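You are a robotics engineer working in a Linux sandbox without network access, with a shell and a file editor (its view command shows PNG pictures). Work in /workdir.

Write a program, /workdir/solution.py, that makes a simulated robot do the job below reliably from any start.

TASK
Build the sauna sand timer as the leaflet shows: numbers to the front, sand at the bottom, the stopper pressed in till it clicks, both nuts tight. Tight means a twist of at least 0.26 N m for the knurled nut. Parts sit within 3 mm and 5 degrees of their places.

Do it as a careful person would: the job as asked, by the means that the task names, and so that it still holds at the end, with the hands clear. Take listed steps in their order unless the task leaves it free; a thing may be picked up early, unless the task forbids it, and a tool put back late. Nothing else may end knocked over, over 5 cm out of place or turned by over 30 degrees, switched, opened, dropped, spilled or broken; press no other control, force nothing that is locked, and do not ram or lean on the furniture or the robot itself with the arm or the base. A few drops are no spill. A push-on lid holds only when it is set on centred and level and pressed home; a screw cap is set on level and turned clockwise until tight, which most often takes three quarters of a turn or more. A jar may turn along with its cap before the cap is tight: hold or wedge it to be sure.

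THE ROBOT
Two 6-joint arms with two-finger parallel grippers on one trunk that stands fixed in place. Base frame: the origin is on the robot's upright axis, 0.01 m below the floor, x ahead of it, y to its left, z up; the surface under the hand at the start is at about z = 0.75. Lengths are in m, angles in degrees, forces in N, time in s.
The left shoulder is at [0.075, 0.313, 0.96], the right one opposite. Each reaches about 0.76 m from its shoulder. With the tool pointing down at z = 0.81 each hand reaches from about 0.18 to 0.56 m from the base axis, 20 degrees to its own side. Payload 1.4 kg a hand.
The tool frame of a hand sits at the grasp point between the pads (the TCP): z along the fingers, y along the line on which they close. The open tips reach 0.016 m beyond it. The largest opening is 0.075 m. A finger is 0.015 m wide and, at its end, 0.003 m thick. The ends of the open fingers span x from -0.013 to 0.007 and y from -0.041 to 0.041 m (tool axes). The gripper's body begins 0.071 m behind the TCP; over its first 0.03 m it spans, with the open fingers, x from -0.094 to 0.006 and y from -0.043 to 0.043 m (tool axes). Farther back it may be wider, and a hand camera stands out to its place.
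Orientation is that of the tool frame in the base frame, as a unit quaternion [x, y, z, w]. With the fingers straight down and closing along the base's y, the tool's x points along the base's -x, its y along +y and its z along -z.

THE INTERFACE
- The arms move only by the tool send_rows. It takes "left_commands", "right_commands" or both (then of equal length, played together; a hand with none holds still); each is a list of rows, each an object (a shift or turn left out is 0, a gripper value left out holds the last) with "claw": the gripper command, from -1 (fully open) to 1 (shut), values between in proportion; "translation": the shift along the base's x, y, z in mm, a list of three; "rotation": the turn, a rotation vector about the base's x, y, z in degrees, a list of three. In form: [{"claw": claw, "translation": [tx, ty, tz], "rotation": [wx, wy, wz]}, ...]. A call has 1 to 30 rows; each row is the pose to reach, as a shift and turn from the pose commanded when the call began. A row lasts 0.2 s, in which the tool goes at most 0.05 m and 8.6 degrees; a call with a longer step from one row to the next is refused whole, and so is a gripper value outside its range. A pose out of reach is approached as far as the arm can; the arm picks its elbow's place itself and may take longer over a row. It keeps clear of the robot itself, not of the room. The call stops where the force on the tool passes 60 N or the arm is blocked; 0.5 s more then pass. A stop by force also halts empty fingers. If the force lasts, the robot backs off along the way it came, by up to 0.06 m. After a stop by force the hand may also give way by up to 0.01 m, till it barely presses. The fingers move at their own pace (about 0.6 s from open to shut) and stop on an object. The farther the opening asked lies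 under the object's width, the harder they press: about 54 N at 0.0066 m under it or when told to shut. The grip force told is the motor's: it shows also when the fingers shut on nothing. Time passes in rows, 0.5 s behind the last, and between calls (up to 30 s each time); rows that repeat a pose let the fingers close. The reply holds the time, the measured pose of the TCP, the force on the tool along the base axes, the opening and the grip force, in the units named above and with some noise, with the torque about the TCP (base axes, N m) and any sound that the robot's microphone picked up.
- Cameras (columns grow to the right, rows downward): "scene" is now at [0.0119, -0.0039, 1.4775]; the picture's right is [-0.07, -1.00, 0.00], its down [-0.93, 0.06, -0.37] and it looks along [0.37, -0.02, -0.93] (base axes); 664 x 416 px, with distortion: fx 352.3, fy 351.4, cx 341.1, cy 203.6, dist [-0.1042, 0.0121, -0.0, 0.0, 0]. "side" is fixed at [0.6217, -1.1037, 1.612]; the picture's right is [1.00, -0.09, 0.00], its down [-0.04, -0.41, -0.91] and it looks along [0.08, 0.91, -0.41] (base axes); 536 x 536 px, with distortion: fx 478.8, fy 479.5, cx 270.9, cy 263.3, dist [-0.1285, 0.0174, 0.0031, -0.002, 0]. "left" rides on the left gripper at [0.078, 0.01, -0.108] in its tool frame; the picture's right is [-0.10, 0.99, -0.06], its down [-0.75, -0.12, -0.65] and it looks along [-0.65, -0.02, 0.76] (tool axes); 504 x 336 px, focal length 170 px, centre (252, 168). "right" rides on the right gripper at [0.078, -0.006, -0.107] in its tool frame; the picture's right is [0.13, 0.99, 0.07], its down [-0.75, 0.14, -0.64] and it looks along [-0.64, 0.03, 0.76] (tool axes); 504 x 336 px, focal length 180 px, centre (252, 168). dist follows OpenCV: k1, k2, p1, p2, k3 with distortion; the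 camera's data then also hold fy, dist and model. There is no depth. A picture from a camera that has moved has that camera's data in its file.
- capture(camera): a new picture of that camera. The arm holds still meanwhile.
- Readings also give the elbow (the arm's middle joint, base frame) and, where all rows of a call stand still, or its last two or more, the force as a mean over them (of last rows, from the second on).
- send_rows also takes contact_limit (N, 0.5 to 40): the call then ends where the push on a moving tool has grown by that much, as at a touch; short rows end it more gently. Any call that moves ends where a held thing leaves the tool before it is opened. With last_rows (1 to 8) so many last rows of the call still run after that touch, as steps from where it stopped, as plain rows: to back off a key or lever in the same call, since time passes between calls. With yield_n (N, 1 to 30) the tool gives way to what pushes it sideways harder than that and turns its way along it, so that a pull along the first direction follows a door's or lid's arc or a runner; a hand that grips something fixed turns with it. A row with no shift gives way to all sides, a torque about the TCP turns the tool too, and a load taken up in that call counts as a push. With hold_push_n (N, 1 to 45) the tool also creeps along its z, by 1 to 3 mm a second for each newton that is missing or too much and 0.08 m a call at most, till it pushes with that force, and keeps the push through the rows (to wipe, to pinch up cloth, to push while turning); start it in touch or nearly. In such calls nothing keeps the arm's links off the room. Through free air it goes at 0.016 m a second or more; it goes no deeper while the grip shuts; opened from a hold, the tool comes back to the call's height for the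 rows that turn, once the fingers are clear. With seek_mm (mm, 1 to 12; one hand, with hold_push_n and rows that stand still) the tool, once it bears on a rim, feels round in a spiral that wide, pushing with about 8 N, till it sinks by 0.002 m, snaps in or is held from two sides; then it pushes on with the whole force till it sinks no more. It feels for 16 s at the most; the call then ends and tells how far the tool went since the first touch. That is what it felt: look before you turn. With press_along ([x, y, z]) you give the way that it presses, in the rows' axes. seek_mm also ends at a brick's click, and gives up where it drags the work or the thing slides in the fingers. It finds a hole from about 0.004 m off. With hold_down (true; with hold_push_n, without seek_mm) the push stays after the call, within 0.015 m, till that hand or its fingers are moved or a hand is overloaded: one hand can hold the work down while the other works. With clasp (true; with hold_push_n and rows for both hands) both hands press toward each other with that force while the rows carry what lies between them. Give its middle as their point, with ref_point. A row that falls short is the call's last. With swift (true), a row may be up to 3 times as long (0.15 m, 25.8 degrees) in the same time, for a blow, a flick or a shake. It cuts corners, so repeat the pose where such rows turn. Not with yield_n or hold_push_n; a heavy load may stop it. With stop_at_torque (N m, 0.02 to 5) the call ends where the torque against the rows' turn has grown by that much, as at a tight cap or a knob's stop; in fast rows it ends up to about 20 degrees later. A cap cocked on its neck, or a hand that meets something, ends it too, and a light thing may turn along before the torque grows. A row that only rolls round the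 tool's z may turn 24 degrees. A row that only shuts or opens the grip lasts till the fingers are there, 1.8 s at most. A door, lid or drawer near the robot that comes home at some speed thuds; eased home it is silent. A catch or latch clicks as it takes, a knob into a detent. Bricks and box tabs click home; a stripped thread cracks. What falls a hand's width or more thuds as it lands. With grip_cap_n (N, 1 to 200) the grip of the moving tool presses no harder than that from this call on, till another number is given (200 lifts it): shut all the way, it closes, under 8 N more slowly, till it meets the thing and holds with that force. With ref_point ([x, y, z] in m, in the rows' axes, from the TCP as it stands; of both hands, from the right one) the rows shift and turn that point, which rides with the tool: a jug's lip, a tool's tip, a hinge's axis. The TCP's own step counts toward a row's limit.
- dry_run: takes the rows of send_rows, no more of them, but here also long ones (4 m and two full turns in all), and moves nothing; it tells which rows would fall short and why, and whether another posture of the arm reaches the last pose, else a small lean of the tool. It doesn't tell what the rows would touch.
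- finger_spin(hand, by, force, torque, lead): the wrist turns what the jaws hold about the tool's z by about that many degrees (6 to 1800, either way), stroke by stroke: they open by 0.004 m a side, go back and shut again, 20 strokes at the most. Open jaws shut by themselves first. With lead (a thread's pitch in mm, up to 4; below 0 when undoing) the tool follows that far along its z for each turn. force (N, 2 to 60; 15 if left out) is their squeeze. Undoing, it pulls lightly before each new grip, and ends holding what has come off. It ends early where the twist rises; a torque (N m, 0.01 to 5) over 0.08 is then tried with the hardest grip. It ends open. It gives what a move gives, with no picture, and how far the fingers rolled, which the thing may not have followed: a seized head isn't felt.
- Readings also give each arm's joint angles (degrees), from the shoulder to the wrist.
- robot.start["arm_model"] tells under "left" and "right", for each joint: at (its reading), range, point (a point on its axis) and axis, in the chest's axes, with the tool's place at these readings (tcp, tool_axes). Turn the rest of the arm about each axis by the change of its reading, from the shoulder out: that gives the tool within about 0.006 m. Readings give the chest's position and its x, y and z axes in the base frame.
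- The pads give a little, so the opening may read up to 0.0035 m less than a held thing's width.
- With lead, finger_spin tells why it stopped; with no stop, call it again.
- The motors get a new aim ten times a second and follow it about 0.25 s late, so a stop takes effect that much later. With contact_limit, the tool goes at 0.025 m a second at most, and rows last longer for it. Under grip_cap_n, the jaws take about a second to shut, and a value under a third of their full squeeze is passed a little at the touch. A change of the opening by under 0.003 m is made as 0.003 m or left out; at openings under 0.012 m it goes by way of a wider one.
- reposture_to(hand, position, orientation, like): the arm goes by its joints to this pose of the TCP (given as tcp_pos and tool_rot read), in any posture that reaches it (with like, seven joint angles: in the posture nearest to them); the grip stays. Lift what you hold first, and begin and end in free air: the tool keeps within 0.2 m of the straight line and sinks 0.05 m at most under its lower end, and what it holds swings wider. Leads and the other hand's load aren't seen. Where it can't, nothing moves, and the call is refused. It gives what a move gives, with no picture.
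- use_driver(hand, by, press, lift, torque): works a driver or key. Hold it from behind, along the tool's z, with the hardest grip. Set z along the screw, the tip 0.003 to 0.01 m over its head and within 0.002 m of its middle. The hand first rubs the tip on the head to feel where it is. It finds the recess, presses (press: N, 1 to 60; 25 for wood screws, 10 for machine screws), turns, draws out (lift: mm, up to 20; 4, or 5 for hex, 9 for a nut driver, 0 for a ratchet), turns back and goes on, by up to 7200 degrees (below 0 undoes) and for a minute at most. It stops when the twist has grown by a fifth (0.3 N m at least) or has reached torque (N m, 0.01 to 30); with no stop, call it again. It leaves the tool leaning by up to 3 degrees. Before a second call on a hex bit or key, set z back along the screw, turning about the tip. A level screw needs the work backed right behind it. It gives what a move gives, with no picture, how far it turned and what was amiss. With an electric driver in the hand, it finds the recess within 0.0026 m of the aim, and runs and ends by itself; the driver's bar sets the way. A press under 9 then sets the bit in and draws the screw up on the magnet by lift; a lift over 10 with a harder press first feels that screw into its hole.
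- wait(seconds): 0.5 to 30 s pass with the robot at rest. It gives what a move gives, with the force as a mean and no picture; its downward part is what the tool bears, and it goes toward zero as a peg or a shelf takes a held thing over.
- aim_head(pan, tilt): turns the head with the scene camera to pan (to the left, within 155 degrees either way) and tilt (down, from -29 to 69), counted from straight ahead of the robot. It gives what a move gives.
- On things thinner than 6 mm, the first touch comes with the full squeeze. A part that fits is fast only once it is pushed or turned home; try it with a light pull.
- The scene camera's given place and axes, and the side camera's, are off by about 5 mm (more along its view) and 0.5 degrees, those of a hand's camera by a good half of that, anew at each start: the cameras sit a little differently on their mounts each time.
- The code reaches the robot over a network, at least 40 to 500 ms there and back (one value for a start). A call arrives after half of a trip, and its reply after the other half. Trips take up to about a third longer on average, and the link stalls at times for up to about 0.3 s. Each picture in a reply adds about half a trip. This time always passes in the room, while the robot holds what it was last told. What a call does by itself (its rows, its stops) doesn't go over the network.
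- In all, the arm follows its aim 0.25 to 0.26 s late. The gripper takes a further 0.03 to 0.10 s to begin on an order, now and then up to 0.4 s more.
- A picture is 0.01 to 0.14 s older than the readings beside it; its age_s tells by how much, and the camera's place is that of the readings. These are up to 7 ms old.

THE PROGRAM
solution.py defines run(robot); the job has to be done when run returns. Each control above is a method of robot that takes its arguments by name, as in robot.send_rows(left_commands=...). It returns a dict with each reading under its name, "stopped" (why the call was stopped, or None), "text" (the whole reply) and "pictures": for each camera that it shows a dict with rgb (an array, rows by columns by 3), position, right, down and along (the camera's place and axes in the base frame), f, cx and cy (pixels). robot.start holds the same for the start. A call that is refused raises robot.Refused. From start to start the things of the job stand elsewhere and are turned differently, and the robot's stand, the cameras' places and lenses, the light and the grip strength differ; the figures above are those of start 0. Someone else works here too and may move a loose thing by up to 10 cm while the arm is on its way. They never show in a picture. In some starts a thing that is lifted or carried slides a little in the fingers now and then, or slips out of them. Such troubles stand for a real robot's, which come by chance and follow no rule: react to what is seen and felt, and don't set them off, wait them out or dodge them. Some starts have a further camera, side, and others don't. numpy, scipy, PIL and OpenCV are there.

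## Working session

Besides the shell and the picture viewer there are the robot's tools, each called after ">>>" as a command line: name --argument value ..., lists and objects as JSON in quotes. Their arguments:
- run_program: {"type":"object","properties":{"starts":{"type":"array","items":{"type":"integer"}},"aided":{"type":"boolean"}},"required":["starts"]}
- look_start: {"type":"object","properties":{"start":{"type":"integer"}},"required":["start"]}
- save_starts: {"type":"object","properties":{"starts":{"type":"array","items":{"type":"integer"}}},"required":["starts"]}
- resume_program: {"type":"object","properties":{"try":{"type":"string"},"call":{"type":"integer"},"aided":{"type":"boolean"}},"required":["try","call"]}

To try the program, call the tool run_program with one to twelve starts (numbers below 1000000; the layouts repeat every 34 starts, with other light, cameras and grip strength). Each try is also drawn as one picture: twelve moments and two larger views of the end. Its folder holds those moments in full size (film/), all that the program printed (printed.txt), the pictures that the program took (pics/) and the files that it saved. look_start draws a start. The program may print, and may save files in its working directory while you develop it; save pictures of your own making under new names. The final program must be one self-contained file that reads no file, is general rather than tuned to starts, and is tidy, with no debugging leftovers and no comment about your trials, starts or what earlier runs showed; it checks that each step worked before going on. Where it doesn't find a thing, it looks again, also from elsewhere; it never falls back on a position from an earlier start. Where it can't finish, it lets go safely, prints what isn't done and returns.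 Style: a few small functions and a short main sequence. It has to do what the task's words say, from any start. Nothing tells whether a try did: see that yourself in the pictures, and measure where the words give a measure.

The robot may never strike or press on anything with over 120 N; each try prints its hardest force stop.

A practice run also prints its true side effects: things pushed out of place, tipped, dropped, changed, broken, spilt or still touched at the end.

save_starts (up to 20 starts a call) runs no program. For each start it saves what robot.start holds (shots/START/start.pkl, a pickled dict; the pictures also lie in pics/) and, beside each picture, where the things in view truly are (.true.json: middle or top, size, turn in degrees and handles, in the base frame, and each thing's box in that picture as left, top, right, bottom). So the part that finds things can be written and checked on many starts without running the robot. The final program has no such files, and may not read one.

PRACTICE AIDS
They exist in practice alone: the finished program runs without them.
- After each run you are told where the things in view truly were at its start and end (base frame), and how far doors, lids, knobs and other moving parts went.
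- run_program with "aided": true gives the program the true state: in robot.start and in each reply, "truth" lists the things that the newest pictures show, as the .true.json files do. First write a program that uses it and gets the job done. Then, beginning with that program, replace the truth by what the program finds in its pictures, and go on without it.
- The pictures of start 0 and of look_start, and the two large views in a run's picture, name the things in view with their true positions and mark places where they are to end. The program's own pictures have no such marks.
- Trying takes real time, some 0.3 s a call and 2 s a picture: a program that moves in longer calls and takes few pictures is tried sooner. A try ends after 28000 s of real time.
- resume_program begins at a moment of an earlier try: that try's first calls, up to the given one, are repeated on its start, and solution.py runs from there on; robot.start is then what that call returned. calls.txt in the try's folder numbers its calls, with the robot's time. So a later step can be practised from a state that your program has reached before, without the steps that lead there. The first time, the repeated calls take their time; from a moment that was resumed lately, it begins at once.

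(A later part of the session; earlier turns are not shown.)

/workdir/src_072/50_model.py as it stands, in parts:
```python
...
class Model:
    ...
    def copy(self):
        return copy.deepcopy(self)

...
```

>>> run_program --starts '[297,298,299,300,301,302,303,304,305,306,307,308]' --aided false

```text
start 297: the program ran to its end; ended at 1796 s after 882 calls; force stops 0; side effects: none; picture: runs/073_start297/film.png
truly, at the start (base frame, m): minute scale middle [0.654, 0.288, 0.8], turned 78.0 degrees; sand glass middle [0.632, 0.186, 0.805], turned -83.0 degrees; spindle middle [0.544, 0.294, 0.795], turned 100.0 degrees; spindle middle [0.483, 0.207, 0.795], turned -164.0 degrees; timer crossbar middle [0.542, -0.19, 0.763], turned 110.0 degrees; timer washer middle [0.465, -0.192, 0.758], turned -68.0 degrees; timer washer middle [0.45, -0.257, 0.758], turned -101.0 degrees; rubber stopper middle [0.447, -0.081, 0.759], turned -90.0 degrees; knurled nut middle [0.397, -0.152, 0.757], turned -147.0 degrees; knurled nut middle [0.381, -0.27, 0.757], turned -138.0 degrees
truly, at the end (base frame, m): minute scale middle [0.56, 0.019, 0.806], turned -102.0 degrees; sand glass middle [0.539, 0.023, 0.81], turned -104.0 degrees; spindle middle [0.551, 0.074, 0.814], turned 70.0 degrees; spindle middle [0.528, -0.029, 0.814], turned 164.0 degrees; timer crossbar middle [0.539, 0.022, 0.868], turned 78.0 degrees; timer washer middle [0.527, -0.029, 0.877], turned -58.0 degrees; timer washer middle [0.55, 0.074, 0.876], turned -77.0 degrees; rubber stopper middle [0.539, 0.022, 0.878], turned -66.0 degrees; knurled nut middle [0.528, -0.029, 0.887], turned 175.0 degrees; knurled nut middle [0.55, 0.074, 0.887], turned -149.0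 degrees
Nut 1 is tight, with a twist of 0.72 N m.
Nut 2 is tight, with a twist of 0.64 N m.
The sand timer is built.

start 298: the program ran to its end; ended at 1942 s after 929 calls; force stops 0; side effects: none; picture: runs/073_start298/film.png
truly, at the start (base frame, m): minute scale middle [0.508, 0.339, 0.8], turned 90.0 degrees; sand glass middle [0.509, 0.237, 0.805], turned -90.0 degrees; spindle middle [0.381, 0.311, 0.795], turned 44.0 degrees; spindle middle [0.363, 0.227, 0.795], turned 43.0 degrees; timer crossbar middle [0.533, -0.174, 0.763], turned -109.0 degrees; timer washer middle [0.431, -0.164, 0.758], turned -105.0 degrees; timer washer middle [0.431, -0.23, 0.758], turned -104.0 degrees; rubber stopper middle [0.368, -0.111, 0.759], turned 149.0 degrees; knurled nut middle [0.354, -0.16, 0.757], turned 168.0 degrees; knurled nut middle [0.37, -0.23, 0.757], turned 158.0 degrees; timer base middle [0.458, 0.059, 0.817], turned -89.0 degrees; sand timer kit board middle [0.428, 0.059, 0.757], turned -89.0 degrees
truly, at the end (base frame, m): minute scale middle [0.477, 0.06, 0.805], turned -90.0 degrees; sand glass middle [0.456, 0.059, 0.81], turned -78.0 degrees; spindle middle [0.455, 0.111, 0.814], turned 18.0 degrees; spindle middle [0.456, 0.007, 0.814], turned 27.0 degrees; timer crossbar middle [0.455, 0.06, 0.867], turned -89.0 degrees; timer washer middle [0.455, 0.007, 0.875], turned -105.0 degrees; timer washer middle [0.455, 0.112, 0.875], turned -83.0 degrees; rubber stopper middle [0.455, 0.06, 0.877], turned 174.0 degrees; knurled nut middle [0.456, 0.007, 0.886], turned 43.0 degrees; knurled nut middle [0.455, 0.112, 0.886], turned 107.0 degrees
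Washer 1: the washer 1 has turned in the fingers.
Washer 2: the washer 2 has turned in the fingers.
Nut 1 is tight, with a twist of 0.44 N m.
Nut 2 is tight, with a twist of 0.43 N m.
The sand timer is built.

start 299: the program ran to its end; ended at 2185 s after 956 calls; force stops 0; side effects: none; picture: runs/073_start299/film.png
truly, at the start (base frame, m): minute scale middle [0.565, 0.378, 0.798], turned 94.0 degrees; sand glass middle [0.572, 0.274, 0.802], turned 59.0 degrees; spindle middle [0.415, 0.348, 0.793], turned 122.0 degrees; spindle middle [0.418, 0.255, 0.793], turned -95.0 degrees; timer crossbar middle [0.607, -0.148, 0.759], turned -119.0 degrees; timer washer middle [0.518, -0.142, 0.755], turned -97.0 degrees; timer washer middle [0.523, -0.209, 0.755], turned 103.0 degrees; rubber stopper middle [0.478, -0.068, 0.756], turned -169.0 degrees; knurled nut middle [0.427, -0.152, 0.754], turned -37.0 degrees; knurled nut middle [0.454, -0.23, 0.754], turned 161.0 degrees
truly, at the end (base frame, m): minute scale middle [0.551, 0.091, 0.803], turned -86.0 degrees; sand glass middle [0.529, 0.089, 0.808], turned 64.0 degrees; spindle middle [0.525, 0.142, 0.812], turned 90.0 degrees; spindle middle [0.532, 0.036, 0.812], turned -110.0 degrees; timer crossbar middle [0.529, 0.089, 0.866], turned -86.0 degrees; timer washer middle [0.532, 0.036, 0.875], turned -89.0 degrees; timer washer middle [0.526, 0.142, 0.875], turned 144.0 degrees; rubber stopper middle [0.529, 0.089, 0.877], turned -150.0 degrees; knurled nut middle [0.525, 0.142, 0.886], turned 92.0 degrees; knurled nut middle [0.533, 0.035, 0.886], turned -116.0 degrees
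Nut 1 is tight, with a twist of 0.49 N m.
Nut 2 is tight, with a twist of 0.47 N m.
The sand timer is built.

start 300: the program ran to its end; ended at 1908 s after 848 calls; force stops 0; side effects: none; picture: runs/073_start300/film.png
truly, at the start (base frame, m): minute scale middle [0.522, 0.269, 0.808], turned -93.0 degrees; sand glass middle [0.517, 0.164, 0.813], turned -154.0 degrees; spindle middle [0.4, 0.273, 0.804], turned -122.0 degrees; spindle middle [0.384, 0.189, 0.804], turned -145.0 degrees; timer crossbar middle [0.499, -0.237, 0.77], turned 105.0 degrees; timer washer middle [0.413, -0.243, 0.766], turned -67.0 degrees; timer washer middle [0.41, -0.308, 0.766], turned 87.0 degrees; rubber stopper middle [0.353, -0.109, 0.767], turned 134.0 degrees; knurled nut middle [0.34, -0.256, 0.764], turned -21.0 degrees; knurled nut middle [0.306, -0.313, 0.764], turned -179.0 degrees; timer base middle [0.455, -0.015, 0.826], turned -93.0 degrees; sand timer kit board middle [0.423, -0.014, 0.764], turned -93.0 degrees
truly, at the end (base frame, m): minute scale middle [0.474, -0.017, 0.814], turned -93.0 degrees; sand glass middle [0.452, -0.016, 0.819], turned -137.0 degrees; spindle middle [0.455, 0.038, 0.823], turned -159.0 degrees; spindle middle [0.449, -0.069, 0.823], turned -177.0 degrees; timer crossbar middle [0.452, -0.015, 0.877], turned -94.0 degrees; timer washer middle [0.449, -0.069, 0.886], turned -37.0 degrees; timer washer middle [0.455, 0.038, 0.886], turned 123.0 degrees; rubber stopper middle [0.452, -0.015, 0.887], turned 136.0 degrees; knurled nut middle [0.455, 0.038, 0.897], turned 15.0 degrees; knurled nut middle [0.449, -0.069, 0.897], turned -100.0 degrees
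Nut 1 is tight, with a twist of 0.67 N m.
Nut 2 is tight, with a twist of 0.41 N m.
The sand timer is built.

start 301: the program ran to its end; ended at 1741 s after 779 calls; force stops 0; side effects: none; picture: runs/073_start301/film.png
truly, at the start (base frame, m): minute scale middle [0.557, 0.297, 0.799], turned -93.0 degrees; sand glass middle [0.553, 0.194, 0.804], turned 150.0 degrees; spindle middle [0.422, 0.316, 0.794], turned 42.0 degrees; spindle middle [0.404, 0.207, 0.794], turned 136.0 degrees; timer crossbar middle [0.545, -0.206, 0.762], turned -60.0 degrees; timer washer middle [0.447, -0.202, 0.757], turned -79.0 degrees; timer washer middle [0.445, -0.266, 0.757], turned 115.0 degrees; rubber stopper middle [0.418, -0.076, 0.759], turned 150.0 degrees; knurled nut middle [0.362, -0.173, 0.756], turned -134.0 degrees; knurled nut middle [0.326, -0.28, 0.756], turned 142.0 degrees; sand timer kit board middle [0.46, 0.022, 0.756], turned -93.0 degrees; timer base middle [0.49, 0.02, 0.816], turned -93.0 degrees
truly, at the end (base frame, m): minute scale middle [0.509, 0.019, 0.805], turned -93.0 degrees; sand glass middle [0.488, 0.02, 0.809], turned 168.0 degrees; spindle middle [0.491, 0.072, 0.813], turned -3.0 degrees; spindle middle [0.485, -0.032, 0.813], turned 125.0 degrees; timer crossbar middle [0.488, 0.021, 0.866], turned 86.0 degrees; timer washer middle [0.485, -0.032, 0.875], turned -50.0 degrees; timer washer middle [0.492, 0.072, 0.875], turned 149.0 degrees; rubber stopper middle [0.488, 0.021, 0.876], turned 160.0 degrees; knurled nut middle [0.491, 0.072, 0.885], turned -101.0 degrees; knurled nut middle [0.485, -0.032, 0.885], turned 168.0 degrees
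Nut 1 is tight, with a twist of 0.39 N m.
Nut 2 is tight, with a twist of 0.45 N m.
The sand timer is built.

start 302: the program ran to its end; ended at 1772 s after 836 calls; force stops 0; side effects: none; picture: runs/073_start302/film.png
truly, at the start (base frame, m): minute scale middle [0.451, 0.419, 0.807], turned 105.0 degrees; sand glass middle [0.478, 0.316, 0.811], turned 134.0 degrees; spindle middle [0.322, 0.393, 0.802], turned 151.0 degrees; spindle middle [0.352, 0.296, 0.802], turned -94.0 degrees; timer crossbar middle [0.588, -0.079, 0.768], turned -106.0 degrees; timer washer middle [0.5, -0.112, 0.763], turned 94.0 degrees; timer washer middle [0.518, -0.175, 0.763], turned -55.0 degrees; rubber stopper middle [0.426, -0.045, 0.764], turned -157.0 degrees; knurled nut middle [0.424, -0.115, 0.762], turned 132.0 degrees; knurled nut middle [0.45, -0.208, 0.762], turned 52.0 degrees; sand timer kit board middle [0.441, 0.115, 0.762], turned -75.0 degrees; timer base middle [0.472, 0.123, 0.824], turned -75.0 degrees
truly, at the end (base frame, m): minute scale middle [0.491, 0.128, 0.812], turned -76.0 degrees; sand glass middle [0.468, 0.122, 0.817], turned 142.0 degrees; spindle middle [0.455, 0.176, 0.821], turned 96.0 degrees; spindle middle [0.483, 0.07, 0.821], turned -126.0 degrees; timer crossbar middle [0.469, 0.123, 0.876], turned -76.0 degrees; timer washer middle [0.482, 0.07, 0.885], turned 131.0 degrees; timer washer middle [0.455, 0.175, 0.885], turned -22.0 degrees; rubber stopper middle [0.469, 0.123, 0.887], turned -138.0 degrees; knurled nut middle [0.482, 0.07, 0.896], turned -18.0 degrees; knurled nut middle [0.455, 0.175, 0.896], turned -89.0 degrees
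Nut 1 is tight, with a twist of 0.51 N m.
Nut 2 is tight, with a twist of 0.53 N m.
The sand timer is built.

start 303: the program ran to its end; ended at 2360 s after 1195 calls; force stops 0; side effects: timer base tipped; picture: runs/073_start303/film.png
truly, at the start (base frame, m): minute scale middle [0.616, 0.158, 0.793], turned 89.0 degrees; sand glass middle [0.618, 0.058, 0.8], turned 24.0 degrees; spindle middle [0.494, 0.166, 0.79], turned 32.0 degrees; spindle middle [0.492, 0.097, 0.79], turned -31.0 degrees; timer crossbar middle [0.536, -0.348, 0.757], turned -154.0 degrees; timer washer middle [0.46, -0.332, 0.752], turned 69.0 degrees; timer washer middle [0.448, -0.397, 0.752], turned -97.0 degrees; rubber stopper middle [0.448, -0.258, 0.753], turned -84.0 degrees; knurled nut middle [0.382, -0.336, 0.751], turned 43.0 degrees; knurled nut middle [0.363, -0.39, 0.751], turned 98.0 degrees
truly, at the end (base frame, m): minute scale middle [0.478, -0.087, 0.784], turned -115.0 degrees; sand glass middle [0.478, -0.087, 0.766], turned 82.0 degrees; spindle middle [0.499, -0.037, 0.765], turned 72.0 degrees; spindle middle [0.455, -0.134, 0.766], turned -119.0 degrees; timer crossbar middle [0.428, -0.063, 0.764], turned -115.0 degrees; timer washer middle [0.397, -0.108, 0.763], turned -114.0 degrees; timer washer middle [0.442, -0.011, 0.763], turned -118.0 degrees; rubber stopper middle [0.418, -0.058, 0.763], turned -117.0 degrees; knurled nut middle [0.432, -0.007, 0.762], turned 63.0 degrees; knurled nut middle [0.387, -0.104, 0.762], turned -117.0 degrees
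Washer 1: stopped in row 8 (right hand): the held thing left the tool; the commanded pose is now the measured one.
Washer 2: the washer 2 is not in its place.
Nut 1: stopped in row 7 (right hand): the held thing left the tool; the commanded pose is now the measured one.
Nut 1: stopped in row 5 (right hand): the held thing left the tool; the commanded pose is now the measured one.
Nut 1: stopped in row 10 (right hand): the held thing left the tool; the commanded pose is now the measured one.
Nut 1 is tight, with a twist of 0.57 N m.
Nut 2 is tight, with a twist of 0.41 N m.
Scale: the scale can't be seen in its slot.
Scale: the scale can't be seen in its slot.
Scale: the scale can't be seen in its slot.
Scale: the left hand fell short.
Scale: the scale can't be seen in its slot.
Scale: the scale can't be seen in its slot.
Scale: the scale can't be seen in its slot.
Scale: the scale can't be seen in its slot.
Stopped: too much went wrong with the scale. Not done: scale

start 304: the program ran to its end; ended at 1835 s after 894 calls; force stops 0; side effects: none; picture: runs/073_start304/film.png
truly, at the start (base frame, m): minute scale middle [0.64, 0.24, 0.802], turned 81.0 degrees; sand glass middle [0.622, 0.135, 0.807], turned 150.0 degrees; spindle middle [0.514, 0.264, 0.797], turned -40.0 degrees; spindle middle [0.471, 0.153, 0.797], turned 32.0 degrees; timer crossbar middle [0.571, -0.269, 0.763], turned -95.0 degrees; timer washer middle [0.471, -0.261, 0.759], turned 93.0 degrees; timer washer middle [0.459, -0.328, 0.759], turned 79.0 degrees; rubber stopper middle [0.422, -0.199, 0.76], turned 66.0 degrees; knurled nut middle [0.383, -0.222, 0.758], turned -73.0 degrees; knurled nut middle [0.366, -0.305, 0.758], turned 16.0 degrees; timer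 base middle [0.538, -0.038, 0.82], turned -99.0 degrees; sand timer kit board middle [0.507, -0.033, 0.758], turned -99.0 degrees
truly, at the end (base frame, m): minute scale middle [0.558, -0.041, 0.808], turned -100.0 degrees; sand glass middle [0.536, -0.037, 0.813], turned 136.0 degrees; spindle middle [0.545, 0.016, 0.817], turned -56.0 degrees; spindle middle [0.526, -0.091, 0.817], turned 0.0 degrees; timer crossbar middle [0.536, -0.037, 0.872], turned -100.0 degrees; timer washer middle [0.526, -0.09, 0.881], turned 149.0 degrees; timer washer middle [0.545, 0.016, 0.881], turned 116.0 degrees; rubber stopper middle [0.536, -0.037, 0.882], turned 126.0 degrees; knurled nut middle [0.545, 0.016, 0.891], turned 109.0 degrees; knurled nut middle [0.527, -0.091, 0.891], turned 158.0 degrees
Stopper: the stopper is no longer there.
Nut 1 is tight, with a twist of 0.58 N m.
Nut 2 is tight, with a twist of 0.46 N m.
The sand timer is built.

start 305: the program ran to its end; ended at 1704 s after 840 calls; force stops 0; side effects: none; picture: runs/073_start305/film.png
truly, at the start (base frame, m): minute scale middle [0.486, 0.369, 0.811], turned 98.0 degrees; sand glass middle [0.499, 0.267, 0.816], turned 167.0 degrees; spindle middle [0.328, 0.345, 0.807], turned -151.0 degrees; spindle middle [0.347, 0.241, 0.807], turned 158.0 degrees; timer crossbar middle [0.575, -0.127, 0.774], turned 81.0 degrees; timer washer middle [0.47, -0.142, 0.769], turned 86.0 degrees; timer washer middle [0.478, -0.207, 0.769], turned -108.0 degrees; rubber stopper middle [0.384, -0.056, 0.771], turned 89.0 degrees; knurled nut middle [0.407, -0.133, 0.768], turned 53.0 degrees; knurled nut middle [0.417, -0.219, 0.768], turned 126.0 degrees
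truly, at the end (base frame, m): minute scale middle [0.488, 0.087, 0.817], turned -82.0 degrees; sand glass middle [0.467, 0.084, 0.822], turned 165.0 degrees; spindle middle [0.46, 0.136, 0.825], turned 157.0 degrees; spindle middle [0.474, 0.032, 0.825], turned 144.0 degrees; timer crossbar middle [0.467, 0.084, 0.878], turned 97.0 degrees; timer washer middle [0.474, 0.032, 0.887], turned 113.0 degrees; timer washer middle [0.46, 0.136, 0.887], turned -83.0 degrees; rubber stopper middle [0.467, 0.084, 0.889], turned 101.0 degrees; knurled nut middle [0.46, 0.136, 0.898], turned 171.0 degrees; knurled nut middle [0.474, 0.032, 0.898], turned -139.0 degrees
Nut 1 is tight, with a twist of 0.41 N m.
Nut 2: the nut 2 is no longer there.
Nut 2 is tight, with a twist of 0.62 N m.
The sand timer is built.

start 306: the program ran to its end; ended at 2069 s after 1009 calls; force stops 0; side effects: none; picture: runs/073_start306/film.png
truly, at the start (base frame, m): minute scale middle [0.516, 0.4, 0.817], turned 96.0 degrees; sand glass middle [0.527, 0.29, 0.822], turned -26.0 degrees; spindle middle [0.372, 0.39, 0.812], turned -74.0 degrees; spindle middle [0.39, 0.297, 0.812], turned -106.0 degrees; timer crossbar middle [0.554, -0.121, 0.777], turned -58.0 degrees; timer washer middle [0.48, -0.145, 0.772], turned -99.0 degrees; timer washer middle [0.486, -0.215, 0.772], turned 71.0 degrees; rubber stopper middle [0.446, -0.071, 0.773], turned -52.0 degrees; knurled nut middle [0.393, -0.165, 0.771], turned 88.0 degrees; knurled nut middle [0.426, -0.201, 0.771], turned -58.0 degrees
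truly, at the end (base frame, m): minute scale middle [0.507, 0.098, 0.823], turned -85.0 degrees; sand glass middle [0.487, 0.095, 0.828], turned -9.0 degrees; spindle middle [0.48, 0.151, 0.831], turned -117.0 degrees; spindle middle [0.492, 0.039, 0.831], turned -139.0 degrees; timer crossbar middle [0.486, 0.095, 0.888], turned -84.0 degrees; timer washer middle [0.491, 0.039, 0.897], turned -83.0 degrees; timer washer middle [0.481, 0.151, 0.897], turned 114.0 degrees; rubber stopper middle [0.486, 0.095, 0.899], turned -22.0 degrees; knurled nut middle [0.491, 0.04, 0.909], turned 23.0 degrees; knurled nut middle [0.481, 0.151, 0.909], turned -82.0 degrees
Stopper: the stopper is no longer there.
Nut 1 is tight, with a twist of 0.58 N m.
Nut 2 is tight, with a twist of 0.60 N m.
Scale: the scale can't be seen in its slot.
The sand timer is built.

start 307: the program ran to its end; ended at 2114 s after 928 calls; force stops 0; side effects: none; picture: runs/073_start307/film.png
truly, at the start (base frame, m): minute scale middle [0.584, 0.251, 0.796], turned 95.0 degrees; sand glass middle [0.593, 0.144, 0.801], turned -163.0 degrees; spindle middle [0.456, 0.214, 0.791], turned 103.0 degrees; spindle middle [0.471, 0.124, 0.791], turned -25.0 degrees; timer crossbar middle [0.635, -0.281, 0.757], turned -85.0 degrees; timer washer middle [0.542, -0.286, 0.752], turned -71.0 degrees; timer washer middle [0.548, -0.353, 0.752], turned 90.0 degrees; rubber stopper middle [0.485, -0.227, 0.753], turned -138.0 degrees; knurled nut middle [0.458, -0.275, 0.751], turned 154.0 degrees; knurled nut middle [0.459, -0.386, 0.751], turned 35.0 degrees
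truly, at the end (base frame, m): minute scale middle [0.573, -0.045, 0.802], turned -85.0 degrees; sand glass middle [0.551, -0.048, 0.807], turned 150.0 degrees; spindle middle [0.546, 0.007, 0.811], turned 86.0 degrees; spindle middle [0.555, -0.102, 0.811], turned -49.0 degrees; timer crossbar middle [0.551, -0.047, 0.867], turned -86.0 degrees; timer washer middle [0.555, -0.103, 0.876], turned -60.0 degrees; timer washer middle [0.546, 0.007, 0.876], turned 128.0 degrees; rubber stopper middle [0.551, -0.047, 0.877], turned -112.0 degrees; knurled nut middle [0.555, -0.102, 0.887], turned -112.0 degrees; knurled nut middle [0.546, 0.007, 0.887], turned -165.0 degrees
Nut 1 is tight, with a twist of 0.42 N m.
Nut 2 is tight, with a twist of 0.39 N m.
The sand timer is built.

start 308: the program ran to its end; ended at 1694 s after 867 calls; force stops 0; side effects: none; picture: runs/073_start308/film.png
truly, at the start (base frame, m): minute scale middle [0.422, 0.519, 0.803], turned -79.0 degrees; sand glass middle [0.464, 0.411, 0.81], turned 4.0 degrees; spindle middle [0.296, 0.501, 0.8], turned 12.0 degrees; spindle middle [0.345, 0.381, 0.8], turned 168.0 degrees; timer crossbar middle [0.528, -0.027, 0.766], turned -86.0 degrees; timer washer middle [0.456, -0.018, 0.761], turned 103.0 degrees; timer washer middle [0.465, -0.085, 0.761], turned 102.0 degrees; rubber stopper middle [0.387, 0.086, 0.763], turned 26.0 degrees; knurled nut middle [0.345, -0.029, 0.76], turned 109.0 degrees; knurled nut middle [0.364, -0.093, 0.76], turned -21.0 degrees; timer base middle [0.443, 0.219, 0.823], turned -80.0 degrees; sand timer kit board middle [0.412, 0.213, 0.76], turned -80.0 degrees
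truly, at the end (base frame, m): minute scale middle [0.462, 0.222, 0.811], turned -80.0 degrees; sand glass middle [0.44, 0.219, 0.816], turned -42.0 degrees; spindle middle [0.431, 0.272, 0.82], turned -74.0 degrees; spindle middle [0.45, 0.165, 0.82], turned 125.0 degrees; timer crossbar middle [0.44, 0.218, 0.875], turned -80.0 degrees; timer washer middle [0.449, 0.165, 0.884], turned 92.0 degrees; timer washer middle [0.43, 0.272, 0.884], turned 111.0 degrees; rubber stopper middle [0.44, 0.218, 0.886], turned 10.0 degrees; knurled nut middle [0.45, 0.165, 0.895], turned -7.0 degrees; knurled nut middle [0.43, 0.272, 0.895], turned -124.0 degrees; timer base middle [0.443, 0.219, 0.823], turned -80.0 degrees; sand timer kit board middle [0.412, 0.213, 0.76], turned -80.0 degrees
Scale: the scale jams.
Scale: the scale jams.
Nut 1 is tight, with a twist of 0.48 N m.
Nut 2 is tight, with a twist of 0.52 N m.
The sand timer is built.
```

View /workdir/runs/073_start303/film.png

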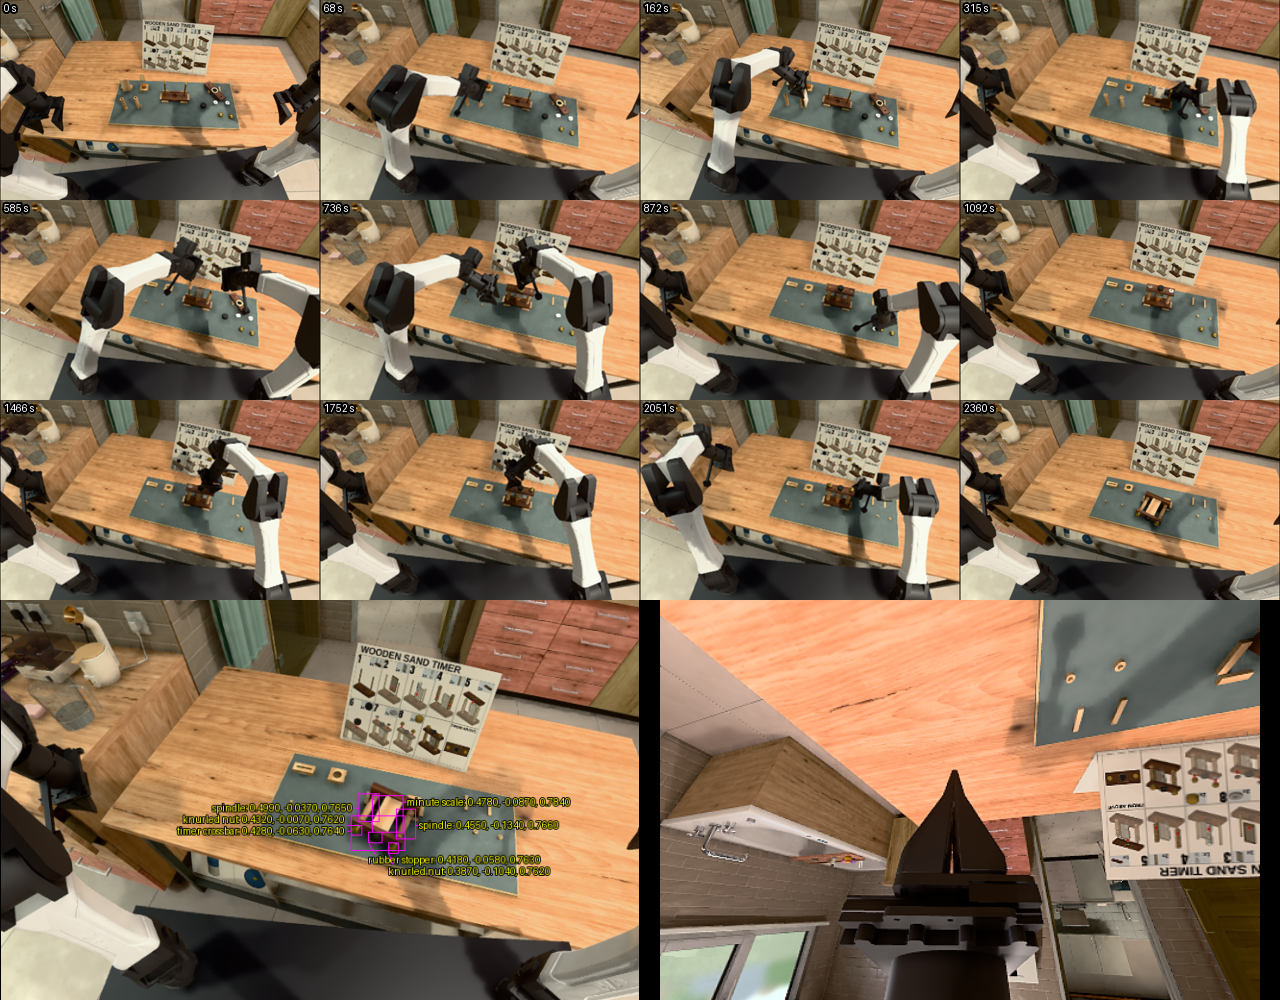

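```bash
cd /workdir/runs/073_start303; ls; ls pics | wc -l; ls pics | grep png | tail -150 | tr '\n' ' '; tail -n 200 calls.txt | cut -c1-200
```

```text
calls.txt
film
film.png
pics
printed.txt
solution.py
464
151_left.png 158_right.png 159_left.png 168_right.png 169_left.png 173_right.png 178_right.png 186_right.png 193_right.png 196_right.png 199_right.png 202_right.png 205_right.png 208_right.png 214_right.png 218_scene.png 223_left.png 226_left.png 234_left.png 242_left.png 243_right.png 247_left.png 248_right.png 258_left.png 259_right.png 264_scene.png 269_right.png 272_right.png 278_right.png 284_right.png 285_left.png 288_right.png 289_left.png 312_right.png 313_left.png 319_scene.png 323_left.png 326_left.png 331_left.png 337_left.png 338_right.png 341_left.png 342_right.png 369_left.png 370_right.png 376_scene.png 380_right.png 383_right.png 389_right.png 397_right.png 398_left.png 402_right.png 403_left.png 420_right.png 421_left.png 427_scene.png 431_right.png 434_right.png 440_right.png 447_right.png 448_left.png 451_right.png 452_left.png 458_right.png 459_left.png 467_right.png 480_scene.png 484_right.png 487_right.png 492_right.png 497_scene.png 501_right.png 506_right.png 511_right.png 514_right.png 521_right.png 528_right.png 529_left.png 532_right.png 533_left.png 537_right.png 538_left.png 550_right.png 551_left.png 557_scene.png 561_right.png 564_right.png 569_right.png 576_right.png 577_left.png 581_right.png 582_left.png 588_right.png 589_left.png 593_right.png 603_scene.png 606_right.png 611_left.png 615_scene.png 619_right.png 622_right.png 628_right.png 633_scene.png 636_right.png 640_right.png 645_right.png 648_right.png 654_right.png 659_scene.png 662_right.png 666_right.png 671_right.png 674_right.png 682_scene.png 685_right.png 689_right.png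 694_right.png 697_right.png 703_right.png 712_left.png 716_left.png 721_right.png 722_left.png 725_right.png 726_left.png 738_right.png 739_left.png 744_left.png 751_right.png 776_right.png 800_right.png 823_right.png 849_right.png 859_right.png 863_scene.png 867_right.png 870_right.png 876_right.png 883_right.png 884_left.png 887_right.png 888_left.png 896_right.png 897_left.png 904_right.png 915_right.png 931_right.png 952_right.png 972_right.png 993_right.png 996 1964.0 s wait
997 1964.1 s capture
998 1969.5 s send_rows
999 1972.1 s send_rows
1000 1976.8 s send_rows
1001 1977.8 s send_rows
1002 1982.6 s send_rows
1003 1983.8 s send_rows
1004 1984.9 s wait
1005 1985.0 s capture
1006 1988.1 s send_rows
1007 1989.7 s send_rows
1008 1991.3 s send_rows
1009 1992.5 s send_rows
1010 1993.7 s send_rows
1011 1994.5 s send_rows
1012 1995.3 s send_rows
1013 1999.1 s send_rows
1014 2004.5 s send_rows
1015 2005.7 s send_rows
1016 2006.8 s wait
1017 2006.9 s capture
1018 2012.4 s send_rows
1019 2013.4 s send_rows
1020 2018.0 s send_rows
1021 2019.0 s wait
1022 2019.1 s capture
1023 2020.8 s send_rows
1024 2022.2 s send_rows
1025 2023.4 s send_rows
1026 2024.5 s send_rows
1027 2025.5 s wait
1028 2025.6 s capture
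1029 2027.2 s send_rows
1030 2028.2 s wait
1031 2028.3 s capture
1032 2029.8 s send_rows
1033 2030.9 s wait
1034 2031.0 s capture
1035 2032.5 s send_rows
1036 2033.6 s wait
1037 2033.7 s capture
1038 2036.6 s send_rows
1039 2042.4 s send_rows
1040 2044.6 s send_rows
1041 2045.7 s wait
1042 2045.8 s capture
1043 2051.1 s send_rows
1044 2053.7 s send_rows
1045 2058.2 s send_rows
1046 2059.2 s send_rows
1047 2064.1 s send_rows
1048 2065.3 s send_rows
1049 2066.4 s wait
1050 2066.5 s capture
1051 2069.5 s send_rows
1052 2072.6 s send_rows
1053 2074.2 s send_rows
1054 2075.6 s send_rows
1055 2076.8 s send_rows
1056 2078.0 s send_rows
1057 2078.8 s send_rows
1058 2079.6 s send_rows
1059 2083.0 s send_rows
1060 2088.4 s send_rows
1061 2089.7 s send_rows
1062 2090.7 s wait
1063 2090.8 s capture
1064 2096.3 s send_rows
1065 2097.3 s send_rows
1066 2101.8 s send_rows
1067 2102.9 s wait
1068 2103.0 s capture
1069 2104.7 s send_rows
1070 2106.3 s send_rows
1071 2107.5 s send_rows
1072 2108.7 s send_rows
1073 2109.8 s wait
1074 2109.9 s capture
1075 2112.8 s send_rows
1076 2118.0 s send_rows
1077 2120.2 s send_rows
1078 2121.3 s wait
1079 2121.4 s capture
1080 2123.5 s send_rows
1081 2124.3 s reposture_to
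1082 2125.3 s send_rows
1083 2127.7 s send_rows
1084 2132.5 s send_rows
1085 2133.6 s wait
1086 2133.7 s capture
1087 2139.6 s send_rows
1088 2142.2 s send_rows
1089 2146.5 s send_rows
1090 2147.6 s send_rows
1091 2152.2 s send_rows
1092 2153.7 s send_rows
1093 2154.7 s wait
1094 2154.8 s capture
1095 2156.7 s send_rows
1096 2158.1 s send_rows
1097 2159.5 s send_rows
1098 2160.5 s send_rows
1099 2161.6 s wait
1100 2161.7 s capture
1101 2163.0 s send_rows
1102 2164.1 s wait
1103 2164.2 s capture
1104 2165.7 s send_rows
1105 2166.8 s wait
1106 2166.9 s capture
1107 2168.5 s send_rows
1108 2169.6 s wait
1109 2169.7 s capture
1110 2171.2 s send_rows
1111 2172.2 s wait
1112 2172.3 s capture
1113 2173.8 s send_rows
1114 2174.9 s wait
1115 2175.0 s capture
1116 2177.6 s send_rows
1117 2186.7 s send_rows
1118 2190.9 s send_rows
1119 2191.9 s wait
1120 2192.0 s capture
1121 2196.9 s send_rows
1122 2197.9 s send_rows
1123 2202.8 s send_rows
1124 2204.0 s send_rows
1125 2205.1 s wait
1126 2205.2 s capture
1127 2208.2 s send_rows
1128 2211.2 s send_rows
1129 2214.2 s send_rows
1130 2215.8 s send_rows
1131 2217.2 s send_rows
1132 2218.6 s send_rows
1133 2219.8 s send_rows
1134 2220.7 s send_rows
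1135 2221.4 s send_rows
1136 2225.3 s send_rows
1137 2230.7 s send_rows
1138 2231.9 s send_rows
1139 2233.0 s wait
1140 2233.1 s capture
1141 2238.8 s send_rows
1142 2240.8 s send_rows
1143 2245.6 s send_rows
1144 2249.2 s send_rows
1145 2250.3 s wait
1146 2250.4 s capture
1147 2252.6 s send_rows
1148 2254.2 s send_rows
1149 2255.4 s send_rows
1150 2256.4 s send_rows
1151 2257.6 s wait
1152 2257.6 s capture
1153 2260.0 s send_rows
1154 2261.1 s wait
1155 2261.2 s capture
1156 2263.3 s send_rows
1157 2264.4 s wait
1158 2264.4 s capture
1159 2266.5 s send_rows
1160 2267.6 s wait
1161 2267.7 s capture
1162 2269.8 s send_rows
1163 2270.9 s wait
1164 2271.0 s capture
1165 2273.9 s send_rows
1166 2282.6 s send_rows
1167 2283.7 s wait
1168 2283.8 s capture
1169 2286.9 s send_rows
1170 2289.3 s send_rows
1171 2298.7 s send_rows
1172 2303.3 s send_rows
1173 2305.3 s send_rows
1174 2306.4 s wait
1175 2306.5 s capture
1176 2309.6 s send_rows
1177 2312.1 s send_rows
1178 2318.4 s send_rows
1179 2320.0 s send_rows
1180 2321.1 s wait
1181 2321.2 s capture
1182 2324.0 s send_rows
1183 2326.4 s send_rows
1184 2333.1 s send_rows
1185 2335.7 s send_rows
1186 2336.8 s wait
1187 2336.9 s capture
1188 2340.0 s send_rows
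1189 2342.4 s send_rows
1190 2344.8 s send_rows
1191 2347.2 s send_rows
1192 2352.0 s send_rows
1193 2353.8 s send_rows
1194 2358.4 s send_rows
1195 2359.9 s send_rows
```

```bash
cd /workdir/runs/073_start303; ls pics | grep png | sort -n | tail -42 | tr '\n' ' '; cat > /workdir/dev/mont.py <<'E'
import sys,cv2,glob,os,numpy as np
run,a,b=sys.argv[1],int(sys.argv[2]),int(sys.argv[3])
cols=int(sys.argv[4]) if len(sys.argv)>4 else 4
fs=sorted(glob.glob(f'/workdir/runs/{run}/pics/*.png'),key=lambda f:int(os.path.basename(f).split('_')[0]))
ims=[]
for f in fs:
    n=int(os.path.basename(f).split('_')[0])
    if a<=n<=b:
        im=cv2.resize(cv2.imread(f),(504,336))
        if 'scene' not in f: im=im[::-1,::-1].copy()
        cv2.putText(im,os.path.basename(f),(4,16),0,0.55,(0,255,255),2); ims.append(im)
while len(ims)%cols: ims.append(np.zeros_like(ims[0]))
cv2.imwrite('/workdir/pics/b.png',np.vstack([np.hstack(ims[i:i+cols]) for i in range(0,len(ims),cols)]))
E
python /workdir/dev/mont.py 073_start303 985 1080 4
```

```text
1024_right.png 1029_right.png 1035_right.png 1038_right.png 1042_right.png 1045_right.png 1048_right.png 1053_left.png 1061_right.png 1073_right.png 1078_right.png 1084_right.png 1087_right.png 1090_right.png 1093_right.png 1098_left.png 1107_right.png 1120_right.png 1125_right.png 1131_right.png 1136_left.png 1143_right.png 1151_right.png 1158_right.png 1161_right.png 1164_right.png 1167_right.png 1170_right.png 1173_right.png 1178_right.png 1184_right.png 1198_right.png 1204_left.png 1210_left.png 1213_left.png 1216_left.png 1219_left.png 1222_left.png 1227_right.png 1234_left.png 1240_right.png 1246_left.png 
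```

View /workdir/pics/b.png

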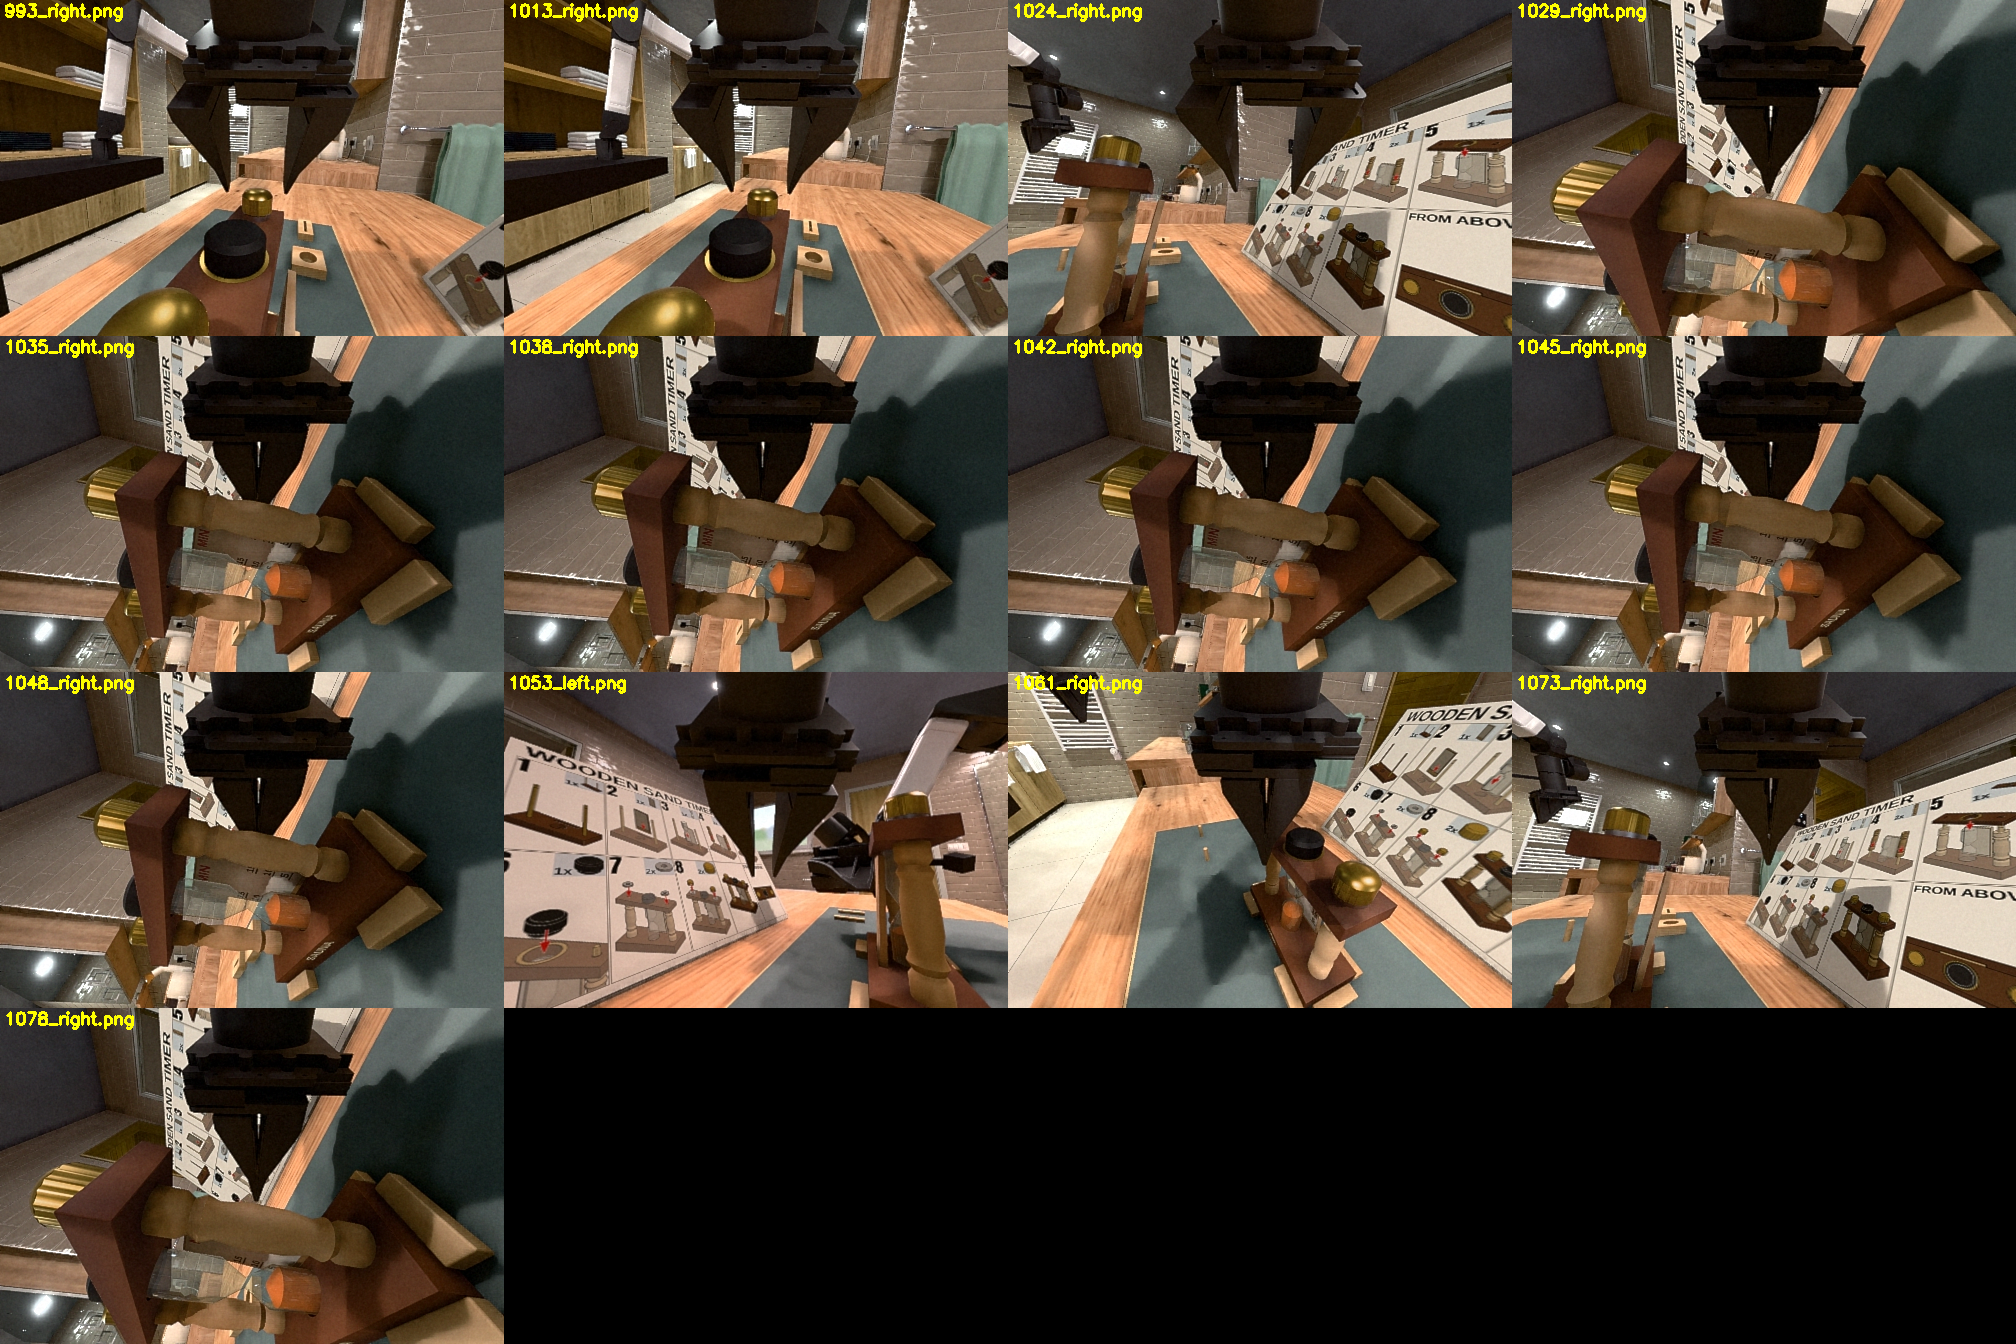

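```bash
python /workdir/dev/mont.py 073_start303 1084 1178 4
```

```text
(no output)
```

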